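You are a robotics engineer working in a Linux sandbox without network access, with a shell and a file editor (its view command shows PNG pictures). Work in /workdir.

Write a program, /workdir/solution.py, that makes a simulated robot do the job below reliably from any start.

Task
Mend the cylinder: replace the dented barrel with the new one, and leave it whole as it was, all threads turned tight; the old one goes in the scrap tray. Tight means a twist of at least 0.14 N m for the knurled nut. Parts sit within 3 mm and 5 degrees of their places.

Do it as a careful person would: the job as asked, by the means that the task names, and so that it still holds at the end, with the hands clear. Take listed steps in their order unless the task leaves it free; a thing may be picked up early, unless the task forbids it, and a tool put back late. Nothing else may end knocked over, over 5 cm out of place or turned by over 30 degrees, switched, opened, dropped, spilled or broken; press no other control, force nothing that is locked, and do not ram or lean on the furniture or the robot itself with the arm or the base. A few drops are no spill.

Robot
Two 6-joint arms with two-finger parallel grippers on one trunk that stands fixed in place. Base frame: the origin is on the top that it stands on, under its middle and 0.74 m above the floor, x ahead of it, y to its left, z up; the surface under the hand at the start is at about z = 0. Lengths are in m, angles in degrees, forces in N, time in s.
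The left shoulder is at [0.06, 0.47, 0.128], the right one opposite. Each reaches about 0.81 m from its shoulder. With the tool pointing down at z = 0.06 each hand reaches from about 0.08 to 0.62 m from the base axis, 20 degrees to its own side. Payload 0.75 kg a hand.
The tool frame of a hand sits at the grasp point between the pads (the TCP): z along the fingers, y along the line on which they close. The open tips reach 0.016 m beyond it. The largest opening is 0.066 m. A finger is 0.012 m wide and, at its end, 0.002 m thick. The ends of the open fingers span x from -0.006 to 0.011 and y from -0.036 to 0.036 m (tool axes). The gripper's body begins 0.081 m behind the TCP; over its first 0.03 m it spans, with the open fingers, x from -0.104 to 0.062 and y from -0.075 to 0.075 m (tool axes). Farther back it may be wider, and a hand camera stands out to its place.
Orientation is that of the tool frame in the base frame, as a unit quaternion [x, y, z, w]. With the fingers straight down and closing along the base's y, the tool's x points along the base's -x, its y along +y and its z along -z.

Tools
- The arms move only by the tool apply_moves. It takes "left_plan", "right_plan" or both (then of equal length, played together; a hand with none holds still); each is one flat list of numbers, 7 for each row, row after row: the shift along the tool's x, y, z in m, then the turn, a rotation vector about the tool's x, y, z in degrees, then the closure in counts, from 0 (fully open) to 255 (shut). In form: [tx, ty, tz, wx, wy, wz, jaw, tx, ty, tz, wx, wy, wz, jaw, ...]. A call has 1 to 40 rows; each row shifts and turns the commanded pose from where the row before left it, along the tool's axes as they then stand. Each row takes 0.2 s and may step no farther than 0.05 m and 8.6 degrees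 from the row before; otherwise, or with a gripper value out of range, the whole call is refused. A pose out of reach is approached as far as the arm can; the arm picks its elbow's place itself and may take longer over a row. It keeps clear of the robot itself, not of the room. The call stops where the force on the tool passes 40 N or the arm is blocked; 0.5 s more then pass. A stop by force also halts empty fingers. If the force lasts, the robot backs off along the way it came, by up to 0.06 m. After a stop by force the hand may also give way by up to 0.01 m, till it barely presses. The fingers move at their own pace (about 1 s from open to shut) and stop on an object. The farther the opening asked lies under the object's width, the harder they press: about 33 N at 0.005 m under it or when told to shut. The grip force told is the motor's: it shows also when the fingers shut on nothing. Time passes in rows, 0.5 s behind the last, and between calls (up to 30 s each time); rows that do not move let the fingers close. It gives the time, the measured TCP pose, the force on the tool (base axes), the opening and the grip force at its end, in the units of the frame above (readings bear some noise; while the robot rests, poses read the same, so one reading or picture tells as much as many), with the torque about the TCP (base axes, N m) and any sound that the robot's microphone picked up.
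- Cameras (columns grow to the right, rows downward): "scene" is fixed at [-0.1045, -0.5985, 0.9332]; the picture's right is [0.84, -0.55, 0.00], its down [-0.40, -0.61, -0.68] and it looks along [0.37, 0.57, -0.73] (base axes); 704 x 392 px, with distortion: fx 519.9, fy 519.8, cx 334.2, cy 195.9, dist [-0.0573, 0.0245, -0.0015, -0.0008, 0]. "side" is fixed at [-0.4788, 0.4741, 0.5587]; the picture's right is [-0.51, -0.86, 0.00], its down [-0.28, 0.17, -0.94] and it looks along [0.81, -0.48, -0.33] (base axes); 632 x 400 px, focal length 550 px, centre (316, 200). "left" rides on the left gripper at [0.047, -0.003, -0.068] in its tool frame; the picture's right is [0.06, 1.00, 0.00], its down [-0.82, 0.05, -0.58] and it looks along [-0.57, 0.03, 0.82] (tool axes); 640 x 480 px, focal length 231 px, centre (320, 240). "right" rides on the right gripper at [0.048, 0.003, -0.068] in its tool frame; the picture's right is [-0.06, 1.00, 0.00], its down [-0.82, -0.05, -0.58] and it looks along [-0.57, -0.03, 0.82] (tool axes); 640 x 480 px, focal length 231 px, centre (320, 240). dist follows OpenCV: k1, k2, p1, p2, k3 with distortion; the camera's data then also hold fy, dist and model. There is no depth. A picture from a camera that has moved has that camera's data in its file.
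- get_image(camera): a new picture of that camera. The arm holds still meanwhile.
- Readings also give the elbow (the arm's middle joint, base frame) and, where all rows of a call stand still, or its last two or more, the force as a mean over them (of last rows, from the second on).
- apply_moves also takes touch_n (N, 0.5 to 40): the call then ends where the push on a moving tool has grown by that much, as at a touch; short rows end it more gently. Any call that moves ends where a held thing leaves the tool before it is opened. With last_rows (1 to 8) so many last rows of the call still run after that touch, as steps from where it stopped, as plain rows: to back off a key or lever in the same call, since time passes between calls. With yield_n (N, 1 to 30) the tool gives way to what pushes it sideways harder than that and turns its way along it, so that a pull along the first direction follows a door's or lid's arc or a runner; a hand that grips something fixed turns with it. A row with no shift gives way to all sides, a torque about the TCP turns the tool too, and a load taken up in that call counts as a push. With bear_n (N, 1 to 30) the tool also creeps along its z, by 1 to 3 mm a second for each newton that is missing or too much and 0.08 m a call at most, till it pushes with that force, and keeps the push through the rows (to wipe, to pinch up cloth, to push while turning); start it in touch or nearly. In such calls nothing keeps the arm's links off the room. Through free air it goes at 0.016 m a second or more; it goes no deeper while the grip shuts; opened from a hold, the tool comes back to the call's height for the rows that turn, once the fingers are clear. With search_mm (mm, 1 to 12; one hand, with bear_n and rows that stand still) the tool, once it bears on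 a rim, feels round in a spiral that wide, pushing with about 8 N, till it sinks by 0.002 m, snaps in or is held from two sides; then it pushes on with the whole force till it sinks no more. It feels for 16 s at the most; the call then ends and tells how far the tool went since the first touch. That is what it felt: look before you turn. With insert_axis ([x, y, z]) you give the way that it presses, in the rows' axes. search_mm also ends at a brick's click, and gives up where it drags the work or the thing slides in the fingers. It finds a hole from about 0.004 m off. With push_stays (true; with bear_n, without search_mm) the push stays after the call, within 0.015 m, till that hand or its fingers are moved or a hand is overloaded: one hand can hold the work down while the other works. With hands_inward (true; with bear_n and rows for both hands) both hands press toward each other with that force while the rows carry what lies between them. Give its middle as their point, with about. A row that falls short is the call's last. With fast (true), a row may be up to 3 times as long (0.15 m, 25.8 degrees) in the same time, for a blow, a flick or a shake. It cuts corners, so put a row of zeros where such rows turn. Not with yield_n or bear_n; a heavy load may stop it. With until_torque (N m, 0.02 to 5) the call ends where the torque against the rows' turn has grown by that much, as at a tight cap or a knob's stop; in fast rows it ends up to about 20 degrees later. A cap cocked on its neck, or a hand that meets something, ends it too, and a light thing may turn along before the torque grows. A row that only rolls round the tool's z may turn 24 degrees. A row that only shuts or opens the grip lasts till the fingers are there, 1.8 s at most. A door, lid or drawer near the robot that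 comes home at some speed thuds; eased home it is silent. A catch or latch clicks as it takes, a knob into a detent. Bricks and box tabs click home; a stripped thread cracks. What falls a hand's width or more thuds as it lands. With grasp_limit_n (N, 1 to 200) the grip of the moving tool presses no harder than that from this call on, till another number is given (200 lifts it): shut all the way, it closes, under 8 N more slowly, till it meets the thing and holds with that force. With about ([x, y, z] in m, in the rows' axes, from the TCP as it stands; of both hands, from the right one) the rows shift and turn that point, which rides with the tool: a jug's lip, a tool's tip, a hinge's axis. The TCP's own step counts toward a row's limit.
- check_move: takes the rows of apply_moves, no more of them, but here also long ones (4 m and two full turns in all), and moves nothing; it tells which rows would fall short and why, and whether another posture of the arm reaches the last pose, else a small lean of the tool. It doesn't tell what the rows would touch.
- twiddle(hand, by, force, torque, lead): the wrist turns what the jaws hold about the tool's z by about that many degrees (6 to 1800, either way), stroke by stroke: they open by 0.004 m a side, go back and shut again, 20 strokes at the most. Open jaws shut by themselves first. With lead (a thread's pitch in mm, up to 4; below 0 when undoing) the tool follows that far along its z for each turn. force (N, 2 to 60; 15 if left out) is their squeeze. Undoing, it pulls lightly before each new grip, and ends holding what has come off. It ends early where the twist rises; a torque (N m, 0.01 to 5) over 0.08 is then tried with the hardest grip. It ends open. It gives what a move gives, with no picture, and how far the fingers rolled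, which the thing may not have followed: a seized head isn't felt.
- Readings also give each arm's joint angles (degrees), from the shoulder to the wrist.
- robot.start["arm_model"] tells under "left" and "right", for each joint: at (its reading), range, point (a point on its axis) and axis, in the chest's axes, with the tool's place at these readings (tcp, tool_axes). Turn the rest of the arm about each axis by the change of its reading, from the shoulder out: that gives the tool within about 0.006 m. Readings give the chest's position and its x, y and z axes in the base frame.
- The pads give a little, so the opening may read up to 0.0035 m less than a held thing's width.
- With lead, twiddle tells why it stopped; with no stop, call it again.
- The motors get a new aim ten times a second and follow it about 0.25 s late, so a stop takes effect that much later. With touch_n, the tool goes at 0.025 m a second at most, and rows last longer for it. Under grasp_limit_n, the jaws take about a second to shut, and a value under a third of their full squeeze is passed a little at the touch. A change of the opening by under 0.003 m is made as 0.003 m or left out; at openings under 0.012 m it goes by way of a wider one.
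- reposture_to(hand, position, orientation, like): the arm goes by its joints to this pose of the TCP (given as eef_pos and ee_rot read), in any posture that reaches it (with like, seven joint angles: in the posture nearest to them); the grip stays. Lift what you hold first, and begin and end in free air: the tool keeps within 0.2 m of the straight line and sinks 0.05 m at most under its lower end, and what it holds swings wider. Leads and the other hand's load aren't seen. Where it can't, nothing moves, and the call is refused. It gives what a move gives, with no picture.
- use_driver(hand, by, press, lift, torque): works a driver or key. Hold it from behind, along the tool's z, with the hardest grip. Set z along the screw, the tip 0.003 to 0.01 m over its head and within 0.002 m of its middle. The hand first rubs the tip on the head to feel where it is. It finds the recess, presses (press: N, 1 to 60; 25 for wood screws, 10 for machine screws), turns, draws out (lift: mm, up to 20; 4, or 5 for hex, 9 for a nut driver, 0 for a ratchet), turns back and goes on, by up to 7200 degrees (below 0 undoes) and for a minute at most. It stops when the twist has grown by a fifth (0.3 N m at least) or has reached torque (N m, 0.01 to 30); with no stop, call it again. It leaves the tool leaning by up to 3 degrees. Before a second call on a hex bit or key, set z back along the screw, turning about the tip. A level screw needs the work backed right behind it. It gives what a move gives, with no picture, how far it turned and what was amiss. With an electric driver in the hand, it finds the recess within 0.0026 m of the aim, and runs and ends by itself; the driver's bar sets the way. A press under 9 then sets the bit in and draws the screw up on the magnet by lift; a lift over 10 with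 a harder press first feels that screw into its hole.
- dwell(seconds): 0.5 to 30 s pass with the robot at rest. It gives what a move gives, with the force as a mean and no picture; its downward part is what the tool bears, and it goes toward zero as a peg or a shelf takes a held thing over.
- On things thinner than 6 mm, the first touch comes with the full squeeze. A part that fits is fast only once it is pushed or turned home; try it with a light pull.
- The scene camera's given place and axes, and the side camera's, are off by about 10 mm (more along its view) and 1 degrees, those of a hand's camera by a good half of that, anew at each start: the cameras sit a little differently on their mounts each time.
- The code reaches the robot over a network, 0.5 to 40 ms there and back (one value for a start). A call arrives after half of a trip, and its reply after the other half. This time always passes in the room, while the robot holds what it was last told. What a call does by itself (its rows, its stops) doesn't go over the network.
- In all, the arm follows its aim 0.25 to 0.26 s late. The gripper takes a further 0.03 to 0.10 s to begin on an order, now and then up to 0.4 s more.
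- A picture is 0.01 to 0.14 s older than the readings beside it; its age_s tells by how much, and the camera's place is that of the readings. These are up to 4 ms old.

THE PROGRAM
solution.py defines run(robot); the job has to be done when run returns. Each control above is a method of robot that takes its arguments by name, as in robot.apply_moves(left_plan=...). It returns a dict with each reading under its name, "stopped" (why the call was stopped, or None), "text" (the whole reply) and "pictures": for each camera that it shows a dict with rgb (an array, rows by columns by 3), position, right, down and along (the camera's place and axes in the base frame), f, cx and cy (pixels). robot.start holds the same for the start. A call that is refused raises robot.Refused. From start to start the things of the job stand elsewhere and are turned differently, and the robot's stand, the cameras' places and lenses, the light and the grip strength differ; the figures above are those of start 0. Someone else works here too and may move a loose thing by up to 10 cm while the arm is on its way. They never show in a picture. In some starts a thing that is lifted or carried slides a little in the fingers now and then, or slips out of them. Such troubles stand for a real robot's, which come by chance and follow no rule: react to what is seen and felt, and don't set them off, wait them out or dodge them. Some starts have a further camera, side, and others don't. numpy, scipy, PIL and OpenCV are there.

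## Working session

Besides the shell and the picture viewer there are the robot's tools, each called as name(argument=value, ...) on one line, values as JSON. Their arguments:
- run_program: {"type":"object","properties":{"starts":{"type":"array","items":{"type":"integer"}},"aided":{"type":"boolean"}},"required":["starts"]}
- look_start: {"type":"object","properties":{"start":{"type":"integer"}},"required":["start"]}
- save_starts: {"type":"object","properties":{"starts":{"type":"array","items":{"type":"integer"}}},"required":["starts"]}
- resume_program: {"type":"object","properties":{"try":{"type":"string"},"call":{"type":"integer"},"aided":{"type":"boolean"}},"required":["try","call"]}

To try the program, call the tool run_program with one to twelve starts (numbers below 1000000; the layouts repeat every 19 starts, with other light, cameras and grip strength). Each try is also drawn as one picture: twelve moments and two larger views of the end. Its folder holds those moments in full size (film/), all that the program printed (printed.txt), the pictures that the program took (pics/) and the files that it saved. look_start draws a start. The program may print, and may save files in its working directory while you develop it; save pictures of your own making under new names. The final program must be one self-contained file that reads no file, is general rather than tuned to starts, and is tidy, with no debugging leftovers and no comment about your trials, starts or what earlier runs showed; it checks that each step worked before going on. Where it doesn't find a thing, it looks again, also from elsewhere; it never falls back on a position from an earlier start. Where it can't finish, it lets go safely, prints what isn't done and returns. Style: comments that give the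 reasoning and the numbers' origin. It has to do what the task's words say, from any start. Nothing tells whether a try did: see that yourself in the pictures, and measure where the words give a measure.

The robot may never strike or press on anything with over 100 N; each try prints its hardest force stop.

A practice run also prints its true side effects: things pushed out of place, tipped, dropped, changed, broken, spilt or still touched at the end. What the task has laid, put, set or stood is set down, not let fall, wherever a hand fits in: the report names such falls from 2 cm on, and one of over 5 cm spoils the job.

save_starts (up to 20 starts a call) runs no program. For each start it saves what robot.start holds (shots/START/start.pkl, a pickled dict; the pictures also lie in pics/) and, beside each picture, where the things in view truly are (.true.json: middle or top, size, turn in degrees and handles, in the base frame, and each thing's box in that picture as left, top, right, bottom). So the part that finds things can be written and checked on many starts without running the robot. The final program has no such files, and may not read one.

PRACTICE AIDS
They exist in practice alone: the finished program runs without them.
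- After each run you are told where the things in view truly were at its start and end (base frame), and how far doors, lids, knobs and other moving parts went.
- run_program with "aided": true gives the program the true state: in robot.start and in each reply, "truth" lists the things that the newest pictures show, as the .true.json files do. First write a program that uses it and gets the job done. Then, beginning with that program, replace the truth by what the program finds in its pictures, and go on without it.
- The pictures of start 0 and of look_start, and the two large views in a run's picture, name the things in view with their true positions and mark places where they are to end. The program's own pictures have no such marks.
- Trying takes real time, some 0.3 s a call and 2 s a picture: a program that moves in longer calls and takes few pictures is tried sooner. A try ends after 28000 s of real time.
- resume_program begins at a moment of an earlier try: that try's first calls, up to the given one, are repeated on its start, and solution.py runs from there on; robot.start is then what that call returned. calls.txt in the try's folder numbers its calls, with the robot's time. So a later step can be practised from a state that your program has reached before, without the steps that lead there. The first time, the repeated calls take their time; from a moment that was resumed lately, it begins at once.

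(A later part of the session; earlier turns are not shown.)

run_program(starts=[236,237,238,239,240,241,242,243,244,245,246,247])

```text
start 236: the program ran to its end; ended at 1562 s after 895 calls; force stops 0; side effects: none; picture: runs/054_start236/film.png
truly, at the start (base frame, m): new barrel middle [0.176, 0.126, 0.035], turned 127.0 degrees; end cover middle [0.185, -0.025, 0.149], turned -90.0 degrees; knurled nut middle [0.162, -0.002, 0.17], turned -90.0 degrees; knurled nut middle [0.208, -0.002, 0.17], turned -90.0 degrees; knurled nut middle [0.162, -0.048, 0.17], turned -90.0 degrees; knurled nut middle [0.208, -0.048, 0.17], turned -90.0 degrees; dented barrel middle [0.185, -0.025, 0.105], turned -90.0 degrees; scrap tray top [0.23, -0.218, 0.004], turned -111.0 degrees; leaflet middle [0.479, -0.15, 0.133], turned -88.0 degrees; scrap tray middle [0.23, -0.218, 0.018], turned -111.0 degrees; blue parts tray middle [0.205, 0.295, 0.008], turned -90.0 degrees
truly, at the end (base frame, m): new barrel middle [0.185, -0.025, 0.105], turned -87.0 degrees; end cover middle [0.185, -0.025, 0.148], turned -90.0 degrees; knurled nut middle [0.162, -0.002, 0.17], turned 62.0 degrees; knurled nut middle [0.208, -0.002, 0.17], turned 41.0 degrees; knurled nut middle [0.162, -0.048, 0.17], turned 0.0 degrees; knurled nut middle [0.208, -0.048, 0.17], turned 3.0 degrees; dented barrel middle [0.23, -0.217, 0.039], turned -126.0 degrees; scrap tray top [0.23, -0.217, 0.004], turned -111.0 degrees; blue parts tray middle [0.205, 0.295, 0.008], turned -90.0 degrees; scrap tray middle [0.23, -0.217, 0.018], turned -111.0 degrees; leaflet middle [0.479, -0.15, 0.133], turned -88.0 degrees
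the new barrel is not where it was; looking again
The new barrel is in, all four nuts are tight, and the dented barrel is in the scrap tray.

start 237: the program ran to its end; ended at 1404 s after 846 calls; force stops 0; side effects: none; picture: runs/054_start237/film.png
truly, at the start (base frame, m): new barrel middle [0.322, 0.047, 0.035], turned -112.0 degrees; end cover middle [0.235, 0.125, 0.149], turned -90.0 degrees; knurled nut middle [0.212, 0.148, 0.17], turned -90.0 degrees; knurled nut middle [0.258, 0.148, 0.17], turned -90.0 degrees; knurled nut middle [0.212, 0.102, 0.17], turned -90.0 degrees; knurled nut middle [0.258, 0.102, 0.17], turned -90.0 degrees; dented barrel middle [0.235, 0.125, 0.105], turned -90.0 degrees; scrap tray top [0.162, -0.163, 0.004], turned -82.0 degrees; leaflet middle [0.504, 0.21, 0.133], turned -88.0 degrees; blue parts tray middle [0.255, 0.445, 0.008], turned -90.0 degrees
truly, at the end (base frame, m): new barrel middle [0.235, 0.125, 0.105], turned -123.0 degrees; end cover middle [0.235, 0.125, 0.148], turned -90.0 degrees; knurled nut middle [0.212, 0.148, 0.17], turned 36.0 degrees; knurled nut middle [0.258, 0.148, 0.17], turned 37.0 degrees; knurled nut middle [0.212, 0.102, 0.17], turned 37.0 degrees; knurled nut middle [0.258, 0.102, 0.17], turned 29.0 degrees; dented barrel middle [0.164, -0.165, 0.039], turned -17.0 degrees; scrap tray top [0.162, -0.163, 0.004], turned -82.0 degrees; blue parts tray middle [0.256, 0.445, 0.008], turned -90.0 degrees; leaflet middle [0.504, 0.21, 0.133], turned -88.0 degrees
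The new barrel is in, all four nuts are tight, and the dented barrel is in the scrap tray.

start 238: the program ran to its end; ended at 1441 s after 846 calls; force stops 0; side effects: none; picture: runs/054_start238/film.png
truly, at the start (base frame, m): new barrel middle [0.327, 0.123, 0.035], turned -169.0 degrees; end cover middle [0.235, 0.025, 0.149], turned -90.0 degrees; knurled nut middle [0.212, 0.048, 0.17], turned -90.0 degrees; knurled nut middle [0.258, 0.048, 0.17], turned -90.0 degrees; knurled nut middle [0.212, 0.002, 0.17], turned -90.0 degrees; knurled nut middle [0.258, 0.002, 0.17], turned -90.0 degrees; dented barrel middle [0.235, 0.025, 0.105], turned -90.0 degrees; scrap tray top [0.154, -0.158, 0.004], turned -110.0 degrees; scrap tray middle [0.154, -0.158, 0.018], turned -110.0 degrees; blue parts tray middle [0.255, 0.345, 0.008], turned -90.0 degrees; leaflet middle [0.589, 0.135, 0.133], turned -91.0 degrees
truly, at the end (base frame, m): new barrel middle [0.235, 0.025, 0.105], turned 164.0 degrees; end cover middle [0.235, 0.025, 0.148], turned -90.0 degrees; knurled nut middle [0.212, 0.048, 0.17], turned 52.0 degrees; knurled nut middle [0.258, 0.048, 0.17], turned -7.0 degrees; knurled nut middle [0.212, 0.002, 0.17], turned 35.0 degrees; knurled nut middle [0.258, 0.002, 0.17], turned 24.0 degrees; dented barrel middle [0.155, -0.156, 0.039], turned -107.0 degrees; scrap tray top [0.154, -0.158, 0.004], turned -110.0 degrees; blue parts tray middle [0.257, 0.345, 0.008], turned -90.0 degrees
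The new barrel is in, all four nuts are tight, and the dented barrel is in the scrap tray.

start 239: the program ran to its end; ended at 1506 s after 925 calls; force stops 0; side effects: none; picture: runs/054_start239/film.png
truly, at the start (base frame, m): new barrel middle [0.33, 0.116, 0.035], turned -7.0 degrees; end cover middle [0.235, 0.025, 0.149], turned -90.0 degrees; knurled nut middle [0.212, 0.048, 0.17], turned -90.0 degrees; knurled nut middle [0.258, 0.048, 0.17], turned -90.0 degrees; knurled nut middle [0.212, 0.002, 0.17], turned -90.0 degrees; knurled nut middle [0.258, 0.002, 0.17], turned -90.0 degrees; dented barrel middle [0.235, 0.025, 0.105], turned -90.0 degrees; scrap tray top [0.275, -0.236, 0.004], turned -59.0 degrees; scrap tray middle [0.275, -0.236, 0.018], turned -59.0 degrees; leaflet middle [0.556, 0.068, 0.133], turned -89.0 degrees; blue parts tray middle [0.255, 0.345, 0.008], turned -90.0 degrees
truly, at the end (base frame, m): new barrel middle [0.235, 0.024, 0.105], turned -25.0 degrees; end cover middle [0.235, 0.024, 0.148], turned -90.0 degrees; knurled nut middle [0.212, 0.048, 0.17], turned 20.0 degrees; knurled nut middle [0.258, 0.048, 0.17], turned -11.0 degrees; knurled nut middle [0.212, 0.002, 0.17], turned 26.0 degrees; knurled nut middle [0.258, 0.002, 0.17], turned -7.0 degrees; dented barrel middle [0.274, -0.238, 0.039], turned -132.0 degrees; scrap tray top [0.275, -0.236, 0.004], turned -59.0 degrees; blue parts tray middle [0.256, 0.345, 0.008], turned -90.0 degrees; scrap tray middle [0.275, -0.236, 0.018], turned -59.0 degrees
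The new barrel is in, all four nuts are tight, and the dented barrel is in the scrap tray.

start 240: the program ran to its end; ended at 1403 s after 833 calls; force stops 0; side effects: none; picture: runs/054_start240/film.png
truly, at the start (base frame, m): new barrel middle [0.333, 0.11, 0.035], turned -66.0 degrees; end cover middle [0.235, 0.125, 0.149], turned -90.0 degrees; knurled nut middle [0.212, 0.148, 0.17], turned -90.0 degrees; knurled nut middle [0.258, 0.148, 0.17], turned -90.0 degrees; knurled nut middle [0.212, 0.102, 0.17], turned -90.0 degrees; knurled nut middle [0.258, 0.102, 0.17], turned -90.0 degrees; dented barrel middle [0.235, 0.125, 0.105], turned -90.0 degrees; scrap tray top [0.225, -0.17, 0.004], turned -97.0 degrees; blue parts tray middle [0.255, 0.445, 0.008], turned -90.0 degrees; leaflet middle [0.552, 0.024, 0.133], turned -80.0 degrees; scrap tray middle [0.225, -0.17, 0.018], turned -97.0 degrees
truly, at the end (base frame, m): new barrel middle [0.235, 0.125, 0.105], turned -124.0 degrees; end cover middle [0.235, 0.125, 0.148], turned -90.0 degrees; knurled nut middle [0.212, 0.148, 0.17], turned 4.0 degrees; knurled nut middle [0.258, 0.148, 0.17], turned 35.0 degrees; knurled nut middle [0.212, 0.102, 0.17], turned 58.0 degrees; knurled nut middle [0.258, 0.102, 0.17], turned 36.0 degrees; dented barrel middle [0.226, -0.172, 0.039], turned -76.0 degrees; scrap tray top [0.225, -0.17, 0.004], turned -97.0 degrees; blue parts tray middle [0.255, 0.445, 0.008], turned -90.0 degrees; scrap tray middle [0.225, -0.17, 0.018], turned -97.0 degrees
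The new barrel is in, all four nuts are tight, and the dented barrel is in the scrap tray.

start 241: the program ran to its end; ended at 1352 s after 809 calls; force stops 0; side effects: none; picture: runs/054_start241/film.png
truly, at the start (base frame, m): new barrel middle [0.089, 0.168, 0.035], turned 77.0 degrees; end cover middle [0.235, 0.075, 0.149], turned -90.0 degrees; knurled nut middle [0.212, 0.098, 0.17], turned -90.0 degrees; knurled nut middle [0.258, 0.098, 0.17], turned -90.0 degrees; knurled nut middle [0.212, 0.052, 0.17], turned -90.0 degrees; knurled nut middle [0.258, 0.052, 0.17], turned -90.0 degrees; dented barrel middle [0.235, 0.075, 0.105], turned -90.0 degrees; scrap tray top [0.136, -0.129, 0.004], turned -90.0 degrees; leaflet middle [0.516, 0.134, 0.133], turned -89.0 degrees; blue parts tray middle [0.255, 0.395, 0.008], turned -90.0 degrees
truly, at the end (base frame, m): new barrel middle [0.235, 0.075, 0.105], turned 112.0 degrees; end cover middle [0.236, 0.074, 0.148], turned -90.0 degrees; knurled nut middle [0.212, 0.098, 0.17], turned -24.0 degrees; knurled nut middle [0.258, 0.098, 0.17], turned 37.0 degrees; knurled nut middle [0.212, 0.052, 0.17], turned 35.0 degrees; knurled nut middle [0.258, 0.052, 0.17], turned -29.0 degrees; dented barrel middle [0.139, -0.13, 0.039], turned -110.0 degrees; scrap tray top [0.136, -0.129, 0.004], turned -90.0 degrees; blue parts tray middle [0.255, 0.395, 0.008], turned -90.0 degrees
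The new barrel is in, all four nuts are tight, and the dented barrel is in the scrap tray.

start 242: the program ran to its end; ended at 1383 s after 810 calls; force stops 0; side effects: none; picture: runs/054_start242/film.png
truly, at the start (base frame, m): new barrel middle [0.097, 0.154, 0.035], turned -128.0 degrees; end cover middle [0.235, 0.125, 0.149], turned -90.0 degrees; knurled nut middle [0.212, 0.148, 0.17], turned -90.0 degrees; knurled nut middle [0.258, 0.148, 0.17], turned -90.0 degrees; knurled nut middle [0.212, 0.102, 0.17], turned -90.0 degrees; knurled nut middle [0.258, 0.102, 0.17], turned -90.0 degrees; dented barrel middle [0.235, 0.125, 0.105], turned -90.0 degrees; scrap tray top [0.163, -0.111, 0.004], turned -89.0 degrees; blue parts tray middle [0.255, 0.445, 0.008], turned -90.0 degrees; leaflet middle [0.505, 0.07, 0.133], turned -88.0 degrees
truly, at the end (base frame, m): new barrel middle [0.235, 0.125, 0.105], turned -74.0 degrees; end cover middle [0.236, 0.124, 0.148], turned -90.0 degrees; knurled nut middle [0.212, 0.148, 0.17], turned 79.0 degrees; knurled nut middle [0.258, 0.148, 0.17], turned 36.0 degrees; knurled nut middle [0.212, 0.102, 0.17], turned -27.0 degrees; knurled nut middle [0.258, 0.102, 0.17], turned -11.0 degrees; dented barrel middle [0.164, -0.113, 0.039], turned -113.0 degrees; scrap tray top [0.163, -0.111, 0.004], turned -89.0 degrees; blue parts tray middle [0.255, 0.445, 0.008], turned -90.0 degrees
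The new barrel is in, all four nuts are tight, and the dented barrel is in the scrap tray.

start 243: the program ran to its end; ended at 1410 s after 803 calls; force stops 0; side effects: none; picture: runs/054_start243/film.png
truly, at the start (base frame, m): new barrel middle [0.299, -0.003, 0.035], turned -100.0 degrees; end cover middle [0.165, 0.075, 0.149], turned 90.0 degrees; knurled nut middle [0.188, 0.052, 0.17], turned 90.0 degrees; knurled nut middle [0.142, 0.052, 0.17], turned 90.0 degrees; knurled nut middle [0.188, 0.098, 0.17], turned 90.0 degrees; knurled nut middle [0.142, 0.098, 0.17], turned 90.0 degrees; dented barrel middle [0.165, 0.075, 0.105], turned 90.0 degrees; scrap tray top [0.265, 0.226, 0.004], turned 126.0 degrees; scrap tray middle [0.265, 0.226, 0.018], turned 126.0 degrees; blue parts tray middle [0.145, -0.245, 0.008], turned 90.0 degrees
truly, at the end (base frame, m): new barrel middle [0.165, 0.075, 0.105], turned -127.0 degrees; end cover middle [0.166, 0.074, 0.148], turned 90.0 degrees; knurled nut middle [0.188, 0.052, 0.17], turned -139.0 degrees; knurled nut middle [0.142, 0.052, 0.17], turned -129.0 degrees; knurled nut middle [0.188, 0.098, 0.17], turned 151.0 degrees; knurled nut middle [0.142, 0.098, 0.17], turned 152.0 degrees; dented barrel middle [0.266, 0.226, 0.039], turned 130.0 degrees; scrap tray top [0.265, 0.225, 0.004], turned 126.0 degrees; scrap tray middle [0.265, 0.225, 0.018], turned 126.0 degrees; blue parts tray middle [0.145, -0.245, 0.008], turned 90.0 degrees
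The new barrel is in, all four nuts are tight, and the dented barrel is in the scrap tray.

start 244: the program ran to its end; ended at 1378 s after 822 calls; force stops 0; side effects: none; picture: runs/054_start244/film.png
truly, at the start (base frame, m): new barrel middle [0.277, 0.306, 0.035], turned -84.0 degrees; end cover middle [0.235, 0.125, 0.149], turned -90.0 degrees; knurled nut middle [0.212, 0.148, 0.17], turned -90.0 degrees; knurled nut middle [0.258, 0.148, 0.17], turned -90.0 degrees; knurled nut middle [0.212, 0.102, 0.17], turned -90.0 degrees; knurled nut middle [0.258, 0.102, 0.17], turned -90.0 degrees; dented barrel middle [0.235, 0.125, 0.105], turned -90.0 degrees; scrap tray top [0.162, -0.131, 0.004], turned -104.0 degrees; blue parts tray middle [0.255, 0.445, 0.008], turned -90.0 degrees
truly, at the end (base frame, m): new barrel middle [0.235, 0.125, 0.105], turned -138.0 degrees; end cover middle [0.235, 0.125, 0.148], turned -90.0 degrees; knurled nut middle [0.212, 0.148, 0.17], turned 30.0 degrees; knurled nut middle [0.258, 0.148, 0.17], turned -29.0 degrees; knurled nut middle [0.212, 0.102, 0.17], turned 11.0 degrees; knurled nut middle [0.258, 0.102, 0.17], turned 27.0 degrees; dented barrel middle [0.165, -0.132, 0.039], turned -101.0 degrees; scrap tray top [0.162, -0.131, 0.004], turned -104.0 degrees; blue parts tray middle [0.256, 0.445, 0.008], turned -90.0 degrees
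The new barrel is in, all four nuts are tight, and the dented barrel is in the scrap tray.

start 245: the program ran to its end; ended at 1461 s after 835 calls; force stops 0; side effects: none; picture: runs/054_start245/film.png
truly, at the start (base frame, m): new barrel middle [0.222, 0.113, 0.035], turned 136.0 degrees; end cover middle [0.185, -0.025, 0.149], turned -90.0 degrees; knurled nut middle [0.162, -0.002, 0.17], turned -90.0 degrees; knurled nut middle [0.208, -0.002, 0.17], turned -90.0 degrees; knurled nut middle [0.162, -0.048, 0.17], turned -90.0 degrees; knurled nut middle [0.208, -0.048, 0.17], turned -90.0 degrees; dented barrel middle [0.185, -0.025, 0.105], turned -90.0 degrees; scrap tray top [0.185, -0.199, 0.004], turned -102.0 degrees; leaflet middle [0.464, 0.043, 0.133], turned -108.0 degrees; scrap tray middle [0.185, -0.199, 0.018], turned -102.0 degrees; blue parts tray middle [0.205, 0.295, 0.008], turned -90.0 degrees
truly, at the end (base frame, m): new barrel middle [0.185, -0.025, 0.105], turned 177.0 degrees; end cover middle [0.185, -0.026, 0.148], turned -90.0 degrees; knurled nut middle [0.162, -0.002, 0.17], turned 4.0 degrees; knurled nut middle [0.208, -0.002, 0.17], turned 34.0 degrees; knurled nut middle [0.162, -0.048, 0.17], turned 78.0 degrees; knurled nut middle [0.208, -0.048, 0.17], turned 31.0 degrees; dented barrel middle [0.184, -0.2, 0.039], turned -114.0 degrees; scrap tray top [0.185, -0.199, 0.004], turned -102.0 degrees; blue parts tray middle [0.205, 0.295, 0.008], turned -90.0 degrees; scrap tray middle [0.185, -0.199, 0.018], turned -102.0 degrees
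the new barrel is not where it was; looking again
The new barrel is in, all four nuts are tight, and the dented barrel is in the scrap tray.

start 246: the program ran to its end; ended at 1375 s after 825 calls; force stops 0; side effects: none; picture: runs/054_start246/film.png
truly, at the start (base frame, m): new barrel middle [0.154, 0.081, 0.035], turned 99.0 degrees; end cover middle [0.235, 0.125, 0.149], turned -90.0 degrees; knurled nut middle [0.212, 0.148, 0.17], turned -90.0 degrees; knurled nut middle [0.258, 0.148, 0.17], turned -90.0 degrees; knurled nut middle [0.212, 0.102, 0.17], turned -90.0 degrees; knurled nut middle [0.258, 0.102, 0.17], turned -90.0 degrees; dented barrel middle [0.235, 0.125, 0.105], turned -90.0 degrees; scrap tray top [0.139, -0.108, 0.004], turned -92.0 degrees; leaflet middle [0.485, 0.219, 0.133], turned -78.0 degrees; blue parts tray middle [0.255, 0.445, 0.008], turned -90.0 degrees
truly, at the end (base frame, m): new barrel middle [0.235, 0.125, 0.105], turned 10.0 degrees; end cover middle [0.235, 0.125, 0.148], turned -90.0 degrees; knurled nut middle [0.212, 0.148, 0.17], turned 73.0 degrees; knurled nut middle [0.258, 0.148, 0.17], turned -11.0 degrees; knurled nut middle [0.212, 0.102, 0.17], turned 18.0 degrees; knurled nut middle [0.258, 0.102, 0.17], turned 6.0 degrees; dented barrel middle [0.148, -0.115, 0.039], turned -122.0 degrees; blue parts tray middle [0.255, 0.445, 0.008], turned -90.0 degrees; leaflet middle [0.485, 0.219, 0.133], turned -78.0 degrees
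The new barrel is in, all four nuts are tight, and the dented barrel is in the scrap tray.

start 247: the program ran to its end; ended at 1369 s after 814 calls; force stops 0; side effects: none; picture: runs/054_start247/film.png
truly, at the start (base frame, m): new barrel middle [0.325, 0.144, 0.035], turned -49.0 degrees; end cover middle [0.235, 0.075, 0.149], turned -90.0 degrees; knurled nut middle [0.212, 0.098, 0.17], turned -90.0 degrees; knurled nut middle [0.258, 0.098, 0.17], turned -90.0 degrees; knurled nut middle [0.212, 0.052, 0.17], turned -90.0 degrees; knurled nut middle [0.258, 0.052, 0.17], turned -90.0 degrees; dented barrel middle [0.235, 0.075, 0.105], turned -90.0 degrees; scrap tray top [0.319, -0.163, 0.004], turned -79.0 degrees; leaflet middle [0.512, 0.198, 0.133], turned -83.0 degrees; blue parts tray middle [0.255, 0.395, 0.008], turned -90.0 degrees; scrap tray middle [0.319, -0.163, 0.018], turned -79.0 degrees
truly, at the end (base frame, m): new barrel middle [0.235, 0.075, 0.105], turned -135.0 degrees; end cover middle [0.235, 0.075, 0.148], turned -90.0 degrees; knurled nut middle [0.212, 0.098, 0.17], turned 26.0 degrees; knurled nut middle [0.258, 0.098, 0.17], turned 31.0 degrees; knurled nut middle [0.212, 0.052, 0.17], turned 31.0 degrees; knurled nut middle [0.258, 0.052, 0.17], turned 26.0 degrees; dented barrel middle [0.318, -0.16, 0.039], turned -175.0 degrees; scrap tray top [0.319, -0.163, 0.004], turned -79.0 degrees; blue parts tray middle [0.255, 0.395, 0.008], turned -90.0 degrees; leaflet middle [0.512, 0.198, 0.133], turned -83.0 degrees; scrap tray middle [0.319, -0.163, 0.018], turned -79.0 degrees
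The new barrel is in, all four nuts are tight, and the dented barrel is in the scrap tray.
```

```bash
cd /workdir && cmp solution.py final_054.py && echo same; awk 'length>140 {print FILENAME": "FNR": "length}' solution.py; grep -l "slipped" runs/04[45]_*/printed.txt runs/05[34]_*/printed.txt; ls runs/054_start246
```

```text
same
solution.py: 715: 144
solution.py: 1230: 141
solution.py: 1236: 141
solution.py: 1751: 142
solution.py: 1834: 141
calls.txt
film
film.png
pics
printed.txt
solution.py
```

View /workdir/runs/054_start246/film.png

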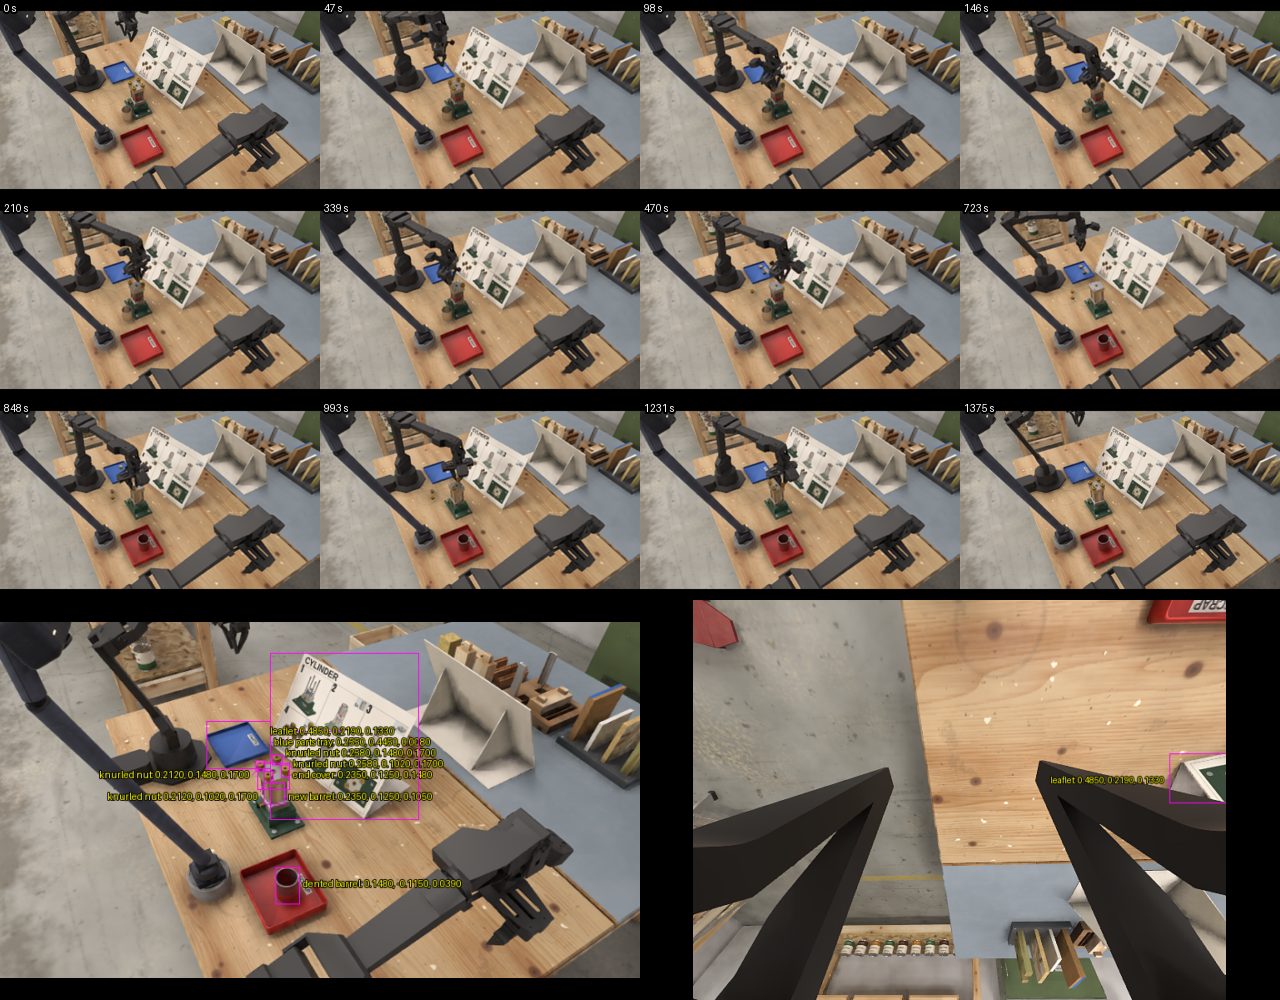

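```bash
cd /workdir && for d in runs/0[2-5]*; do if [ -f $d/printed.txt ]; then if grep -q "slipped out\|left the tool" $d/printed.txt && ! grep -q "DROP" $d/log.txt 2>/dev/null; then echo $d $(grep -m1 "slipped out\|left the tool" $d/printed.txt | cut -c1-90); fi; fi; done
```

```text
runs/021_start0 308 stopped in row 13 (right hand): the held thing left the tool; the commanded pose is no
runs/026_start19 328 stopped in row 8 (left hand): the held thing left the tool; the commanded pose is now
runs/033_start75 327 stopped in row 7 (left hand): the held thing left the tool; the commanded pose is now
runs/034_start102 367 stopped in row 7 (left hand): the held thing left the tool; the commanded pose is now
runs/034_start107 234 stopped in row 6 (left hand): the held thing left the tool; the commanded pose is now
runs/036_start75 446 stopped in row 9 (left hand): the held thing left the tool; the commanded pose is now
runs/042_start157 248 stopped in row 6 (left hand): the held thing left the tool; the commanded pose is now
runs/044_start202 stopped in row 7 (left hand): the held thing left the tool; the commanded pose is now the
runs/045_start217 stopped in row 9 (right hand): the held thing left the tool; the commanded pose is now the
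runs/045_start220 stopped in row 12 (left hand): the held thing left the tool; the commanded pose is now the
```

run_program(starts=[19,75,102,107,157,202,217,220])

```text
start 19: the program ran to its end; ended at 1313 s after 757 calls; force stops 0; side effects: none; picture: runs/055_start19/film.png
truly, at the start (base frame, m): new barrel middle [0.325, 0.144, 0.035], turned -49.0 degrees; end cover middle [0.235, 0.075, 0.149], turned -90.0 degrees; knurled nut middle [0.212, 0.098, 0.17], turned -90.0 degrees; knurled nut middle [0.258, 0.098, 0.17], turned -90.0 degrees; knurled nut middle [0.212, 0.052, 0.17], turned -90.0 degrees; knurled nut middle [0.258, 0.052, 0.17], turned -90.0 degrees; dented barrel middle [0.235, 0.075, 0.105], turned -90.0 degrees; scrap tray top [0.319, -0.163, 0.004], turned -79.0 degrees; leaflet middle [0.512, 0.198, 0.133], turned -83.0 degrees; blue parts tray middle [0.255, 0.395, 0.008], turned -90.0 degrees; scrap tray middle [0.319, -0.163, 0.018], turned -79.0 degrees
truly, at the end (base frame, m): new barrel middle [0.235, 0.075, 0.105], turned -136.0 degrees; end cover middle [0.235, 0.074, 0.148], turned -90.0 degrees; knurled nut middle [0.212, 0.098, 0.17], turned 27.0 degrees; knurled nut middle [0.258, 0.098, 0.17], turned 23.0 degrees; knurled nut middle [0.212, 0.052, 0.17], turned 19.0 degrees; knurled nut middle [0.258, 0.052, 0.17], turned 22.0 degrees; dented barrel middle [0.318, -0.16, 0.039], turned -88.0 degrees; scrap tray top [0.319, -0.163, 0.004], turned -79.0 degrees; blue parts tray middle [0.256, 0.395, 0.008], turned -90.0 degrees; leaflet middle [0.512, 0.198, 0.133], turned -83.0 degrees; scrap tray middle [0.319, -0.163, 0.018], turned -79.0 degrees
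The new barrel is in, all four nuts are tight, and the dented barrel is in the scrap tray.

start 75: the program ran to its end; ended at 1672 s after 927 calls; force stops 0; side effects: none; picture: runs/055_start75/film.png
truly, at the start (base frame, m): new barrel middle [0.154, 0.081, 0.035], turned 99.0 degrees; end cover middle [0.235, 0.125, 0.149], turned -90.0 degrees; knurled nut middle [0.212, 0.148, 0.17], turned -90.0 degrees; knurled nut middle [0.258, 0.148, 0.17], turned -90.0 degrees; knurled nut middle [0.212, 0.102, 0.17], turned -90.0 degrees; knurled nut middle [0.258, 0.102, 0.17], turned -90.0 degrees; dented barrel middle [0.235, 0.125, 0.105], turned -90.0 degrees; scrap tray top [0.139, -0.108, 0.004], turned -92.0 degrees; leaflet middle [0.485, 0.219, 0.133], turned -78.0 degrees; blue parts tray middle [0.255, 0.445, 0.008], turned -90.0 degrees
truly, at the end (base frame, m): new barrel middle [0.235, 0.124, 0.105], turned 25.0 degrees; end cover middle [0.235, 0.124, 0.148], turned -90.0 degrees; knurled nut middle [0.212, 0.148, 0.17], turned 0.0 degrees; knurled nut middle [0.258, 0.148, 0.17], turned 149.0 degrees; knurled nut middle [0.212, 0.102, 0.17], turned 19.0 degrees; knurled nut middle [0.258, 0.102, 0.17], turned 93.0 degrees; dented barrel middle [0.141, -0.111, 0.039], turned -124.0 degrees; scrap tray top [0.139, -0.108, 0.004], turned -92.0 degrees; blue parts tray middle [0.26, 0.443, 0.008], turned -90.0 degrees; leaflet middle [0.485, 0.219, 0.133], turned -78.0 degrees
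the new barrel is not where it was; looking again
stopped in row 5 (left hand): the held thing left the tool; the commanded pose is now the measured one; looking again
the nut 4 is not where it was; looking again
The new barrel is in, all four nuts are tight, and the dented barrel is in the scrap tray.

start 102: the program ran to its end; ended at 1451 s after 853 calls; force stops 0; side effects: none; picture: runs/055_start102/film.png
truly, at the start (base frame, m): new barrel middle [0.133, 0.096, 0.035], turned 112.0 degrees; end cover middle [0.235, 0.025, 0.149], turned -90.0 degrees; knurled nut middle [0.212, 0.048, 0.17], turned -90.0 degrees; knurled nut middle [0.258, 0.048, 0.17], turned -90.0 degrees; knurled nut middle [0.212, 0.002, 0.17], turned -90.0 degrees; knurled nut middle [0.258, 0.002, 0.17], turned -90.0 degrees; dented barrel middle [0.235, 0.025, 0.105], turned -90.0 degrees; scrap tray top [0.25, -0.25, 0.004], turned -77.0 degrees; scrap tray middle [0.25, -0.25, 0.018], turned -77.0 degrees; blue parts tray middle [0.255, 0.345, 0.008], turned -90.0 degrees; leaflet middle [0.595, 0.106, 0.133], turned -99.0 degrees
truly, at the end (base frame, m): new barrel middle [0.235, 0.025, 0.105], turned 124.0 degrees; end cover middle [0.236, 0.025, 0.148], turned -90.0 degrees; knurled nut middle [0.212, 0.048, 0.17], turned 10.0 degrees; knurled nut middle [0.258, 0.048, 0.17], turned -26.0 degrees; knurled nut middle [0.212, 0.002, 0.17], turned 33.0 degrees; knurled nut middle [0.258, 0.002, 0.17], turned 16.0 degrees; dented barrel middle [0.251, -0.249, 0.039], turned -130.0 degrees; scrap tray top [0.251, -0.249, 0.004], turned -77.0 degrees; blue parts tray middle [0.256, 0.344, 0.008], turned -90.0 degrees; scrap tray middle [0.251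, -0.249, 0.018], turned -77.0 degrees
the end cover is not where it was; looking again
The new barrel is in, all four nuts are tight, and the dented barrel is in the scrap tray.

start 107: the program ran to its end; ended at 1415 s after 820 calls; force stops 0; side effects: none; picture: runs/055_start107/film.png
truly, at the start (base frame, m): new barrel middle [0.333, 0.11, 0.035], turned -66.0 degrees; end cover middle [0.235, 0.125, 0.149], turned -90.0 degrees; knurled nut middle [0.212, 0.148, 0.17], turned -90.0 degrees; knurled nut middle [0.258, 0.148, 0.17], turned -90.0 degrees; knurled nut middle [0.212, 0.102, 0.17], turned -90.0 degrees; knurled nut middle [0.258, 0.102, 0.17], turned -90.0 degrees; dented barrel middle [0.235, 0.125, 0.105], turned -90.0 degrees; scrap tray top [0.225, -0.17, 0.004], turned -97.0 degrees; leaflet middle [0.552, 0.024, 0.133], turned -80.0 degrees; blue parts tray middle [0.255, 0.445, 0.008], turned -90.0 degrees; scrap tray middle [0.225, -0.17, 0.018], turned -97.0 degrees
truly, at the end (base frame, m): new barrel middle [0.235, 0.125, 0.105], turned -123.0 degrees; end cover middle [0.235, 0.125, 0.148], turned -90.0 degrees; knurled nut middle [0.212, 0.148, 0.17], turned 61.0 degrees; knurled nut middle [0.258, 0.148, 0.17], turned 27.0 degrees; knurled nut middle [0.212, 0.102, 0.17], turned 9.0 degrees; knurled nut middle [0.258, 0.102, 0.17], turned -45.0 degrees; dented barrel middle [0.225, -0.173, 0.039], turned -79.0 degrees; scrap tray top [0.225, -0.17, 0.004], turned -97.0 degrees; blue parts tray middle [0.255, 0.445, 0.008], turned -90.0 degrees; scrap tray middle [0.225, -0.17, 0.018], turned -97.0 degrees
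The new barrel is in, all four nuts are tight, and the dented barrel is in the scrap tray.

start 157: the program ran to its end; ended at 1348 s after 809 calls; force stops 0; side effects: none; picture: runs/055_start157/film.png
truly, at the start (base frame, m): new barrel middle [0.374, 0.068, 0.035], turned 3.0 degrees; end cover middle [0.235, 0.125, 0.149], turned -90.0 degrees; knurled nut middle [0.212, 0.148, 0.17], turned -90.0 degrees; knurled nut middle [0.258, 0.148, 0.17], turned -90.0 degrees; knurled nut middle [0.212, 0.102, 0.17], turned -90.0 degrees; knurled nut middle [0.258, 0.102, 0.17], turned -90.0 degrees; dented barrel middle [0.235, 0.125, 0.105], turned -90.0 degrees; scrap tray top [0.139, -0.159, 0.004], turned -87.0 degrees; leaflet middle [0.587, 0.13, 0.133], turned -91.0 degrees; blue parts tray middle [0.255, 0.445, 0.008], turned -90.0 degrees
truly, at the end (base frame, m): new barrel middle [0.235, 0.125, 0.105], turned -36.0 degrees; end cover middle [0.235, 0.124, 0.148], turned -90.0 degrees; knurled nut middle [0.212, 0.148, 0.17], turned -14.0 degrees; knurled nut middle [0.258, 0.148, 0.17], turned -13.0 degrees; knurled nut middle [0.212, 0.102, 0.17], turned 10.0 degrees; knurled nut middle [0.258, 0.102, 0.17], turned 27.0 degrees; dented barrel middle [0.139, -0.16, 0.039], turned -30.0 degrees; scrap tray top [0.139, -0.159, 0.004], turned -87.0 degrees; blue parts tray middle [0.255, 0.445, 0.008], turned -90.0 degrees
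The new barrel is in, all four nuts are tight, and the dented barrel is in the scrap tray.

start 202: the program ran to its end; ended at 1581 s after 923 calls; force stops 0; side effects: none; picture: runs/055_start202/film.png
truly, at the start (base frame, m): new barrel middle [0.333, 0.11, 0.035], turned -66.0 degrees; end cover middle [0.235, 0.125, 0.149], turned -90.0 degrees; knurled nut middle [0.212, 0.148, 0.17], turned -90.0 degrees; knurled nut middle [0.258, 0.148, 0.17], turned -90.0 degrees; knurled nut middle [0.212, 0.102, 0.17], turned -90.0 degrees; knurled nut middle [0.258, 0.102, 0.17], turned -90.0 degrees; dented barrel middle [0.235, 0.125, 0.105], turned -90.0 degrees; scrap tray top [0.225, -0.17, 0.004], turned -97.0 degrees; blue parts tray middle [0.255, 0.445, 0.008], turned -90.0 degrees; leaflet middle [0.552, 0.024, 0.133], turned -80.0 degrees; scrap tray middle [0.225, -0.17, 0.018], turned -97.0 degrees
truly, at the end (base frame, m): new barrel middle [0.235, 0.124, 0.105], turned -126.0 degrees; end cover middle [0.235, 0.124, 0.148], turned -90.0 degrees; knurled nut middle [0.212, 0.148, 0.17], turned 33.0 degrees; knurled nut middle [0.258, 0.148, 0.17], turned 43.0 degrees; knurled nut middle [0.212, 0.102, 0.17], turned 10.0 degrees; knurled nut middle [0.258, 0.102, 0.17], turned -10.0 degrees; dented barrel middle [0.225, -0.169, 0.039], turned -73.0 degrees; scrap tray top [0.225, -0.17, 0.004], turned -97.0 degrees; blue parts tray middle [0.256, 0.448, 0.008], turned -91.0 degrees; scrap tray middle [0.225, -0.17, 0.018], turned -97.0 degrees
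stopped in row 8 (left hand): the held thing left the tool; the commanded pose is now the measured one; looking again
stopped in row 10 (left hand): the held thing left the tool; the commanded pose is now the measured one; looking again
The new barrel is in, all four nuts are tight, and the dented barrel is in the scrap tray.

start 217: the program ran to its end; ended at 1398 s after 833 calls; force stops 0; side effects: none; picture: runs/055_start217/film.png
truly, at the start (base frame, m): new barrel middle [0.176, 0.126, 0.035], turned 127.0 degrees; end cover middle [0.185, -0.025, 0.149], turned -90.0 degrees; knurled nut middle [0.162, -0.002, 0.17], turned -90.0 degrees; knurled nut middle [0.208, -0.002, 0.17], turned -90.0 degrees; knurled nut middle [0.162, -0.048, 0.17], turned -90.0 degrees; knurled nut middle [0.208, -0.048, 0.17], turned -90.0 degrees; dented barrel middle [0.185, -0.025, 0.105], turned -90.0 degrees; scrap tray top [0.23, -0.218, 0.004], turned -111.0 degrees; leaflet middle [0.479, -0.15, 0.133], turned -88.0 degrees; scrap tray middle [0.23, -0.218, 0.018], turned -111.0 degrees; blue parts tray middle [0.205, 0.295, 0.008], turned -90.0 degrees
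truly, at the end (base frame, m): new barrel middle [0.185, -0.025, 0.105], turned 106.0 degrees; end cover middle [0.186, -0.025, 0.148], turned -90.0 degrees; knurled nut middle [0.162, -0.002, 0.17], turned -15.0 degrees; knurled nut middle [0.208, -0.002, 0.17], turned 18.0 degrees; knurled nut middle [0.162, -0.048, 0.17], turned -30.0 degrees; knurled nut middle [0.208, -0.048, 0.17], turned 39.0 degrees; dented barrel middle [0.231, -0.218, 0.039], turned -126.0 degrees; scrap tray top [0.231, -0.217, 0.004], turned -111.0 degrees; blue parts tray middle [0.205, 0.295, 0.008], turned -90.0 degrees; scrap tray middle [0.231, -0.217, 0.018], turned -111.0 degrees; leaflet middle [0.479, -0.15, 0.133], turned -88.0 degrees
The new barrel is in, all four nuts are tight, and the dented barrel is in the scrap tray.

start 220: the program ran to its end; ended at 1567 s after 925 calls; force stops 0; side effects: none; picture: runs/055_start220/film.png
truly, at the start (base frame, m): new barrel middle [0.33, 0.116, 0.035], turned -7.0 degrees; end cover middle [0.235, 0.025, 0.149], turned -90.0 degrees; knurled nut middle [0.212, 0.048, 0.17], turned -90.0 degrees; knurled nut middle [0.258, 0.048, 0.17], turned -90.0 degrees; knurled nut middle [0.212, 0.002, 0.17], turned -90.0 degrees; knurled nut middle [0.258, 0.002, 0.17], turned -90.0 degrees; dented barrel middle [0.235, 0.025, 0.105], turned -90.0 degrees; scrap tray top [0.275, -0.236, 0.004], turned -59.0 degrees; scrap tray middle [0.275, -0.236, 0.018], turned -59.0 degrees; leaflet middle [0.556, 0.068, 0.133], turned -89.0 degrees; blue parts tray middle [0.255, 0.345, 0.008], turned -90.0 degrees
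truly, at the end (base frame, m): new barrel middle [0.235, 0.024, 0.105], turned -26.0 degrees; end cover middle [0.235, 0.024, 0.148], turned -90.0 degrees; knurled nut middle [0.212, 0.048, 0.17], turned 8.0 degrees; knurled nut middle [0.258, 0.048, 0.17], turned 29.0 degrees; knurled nut middle [0.212, 0.002, 0.17], turned -26.0 degrees; knurled nut middle [0.258, 0.002, 0.17], turned -32.0 degrees; dented barrel middle [0.273, -0.232, 0.039], turned -131.0 degrees; scrap tray top [0.275, -0.236, 0.004], turned -59.0 degrees; blue parts tray middle [0.259, 0.357, 0.008], turned -90.0 degrees; scrap tray middle [0.275, -0.236, 0.018], turned -59.0 degrees
stopped in row 7 (left hand): the held thing left the tool; the commanded pose is now the measured one; looking again
The new barrel is in, all four nuts are tight, and the dented barrel is in the scrap tray.
```

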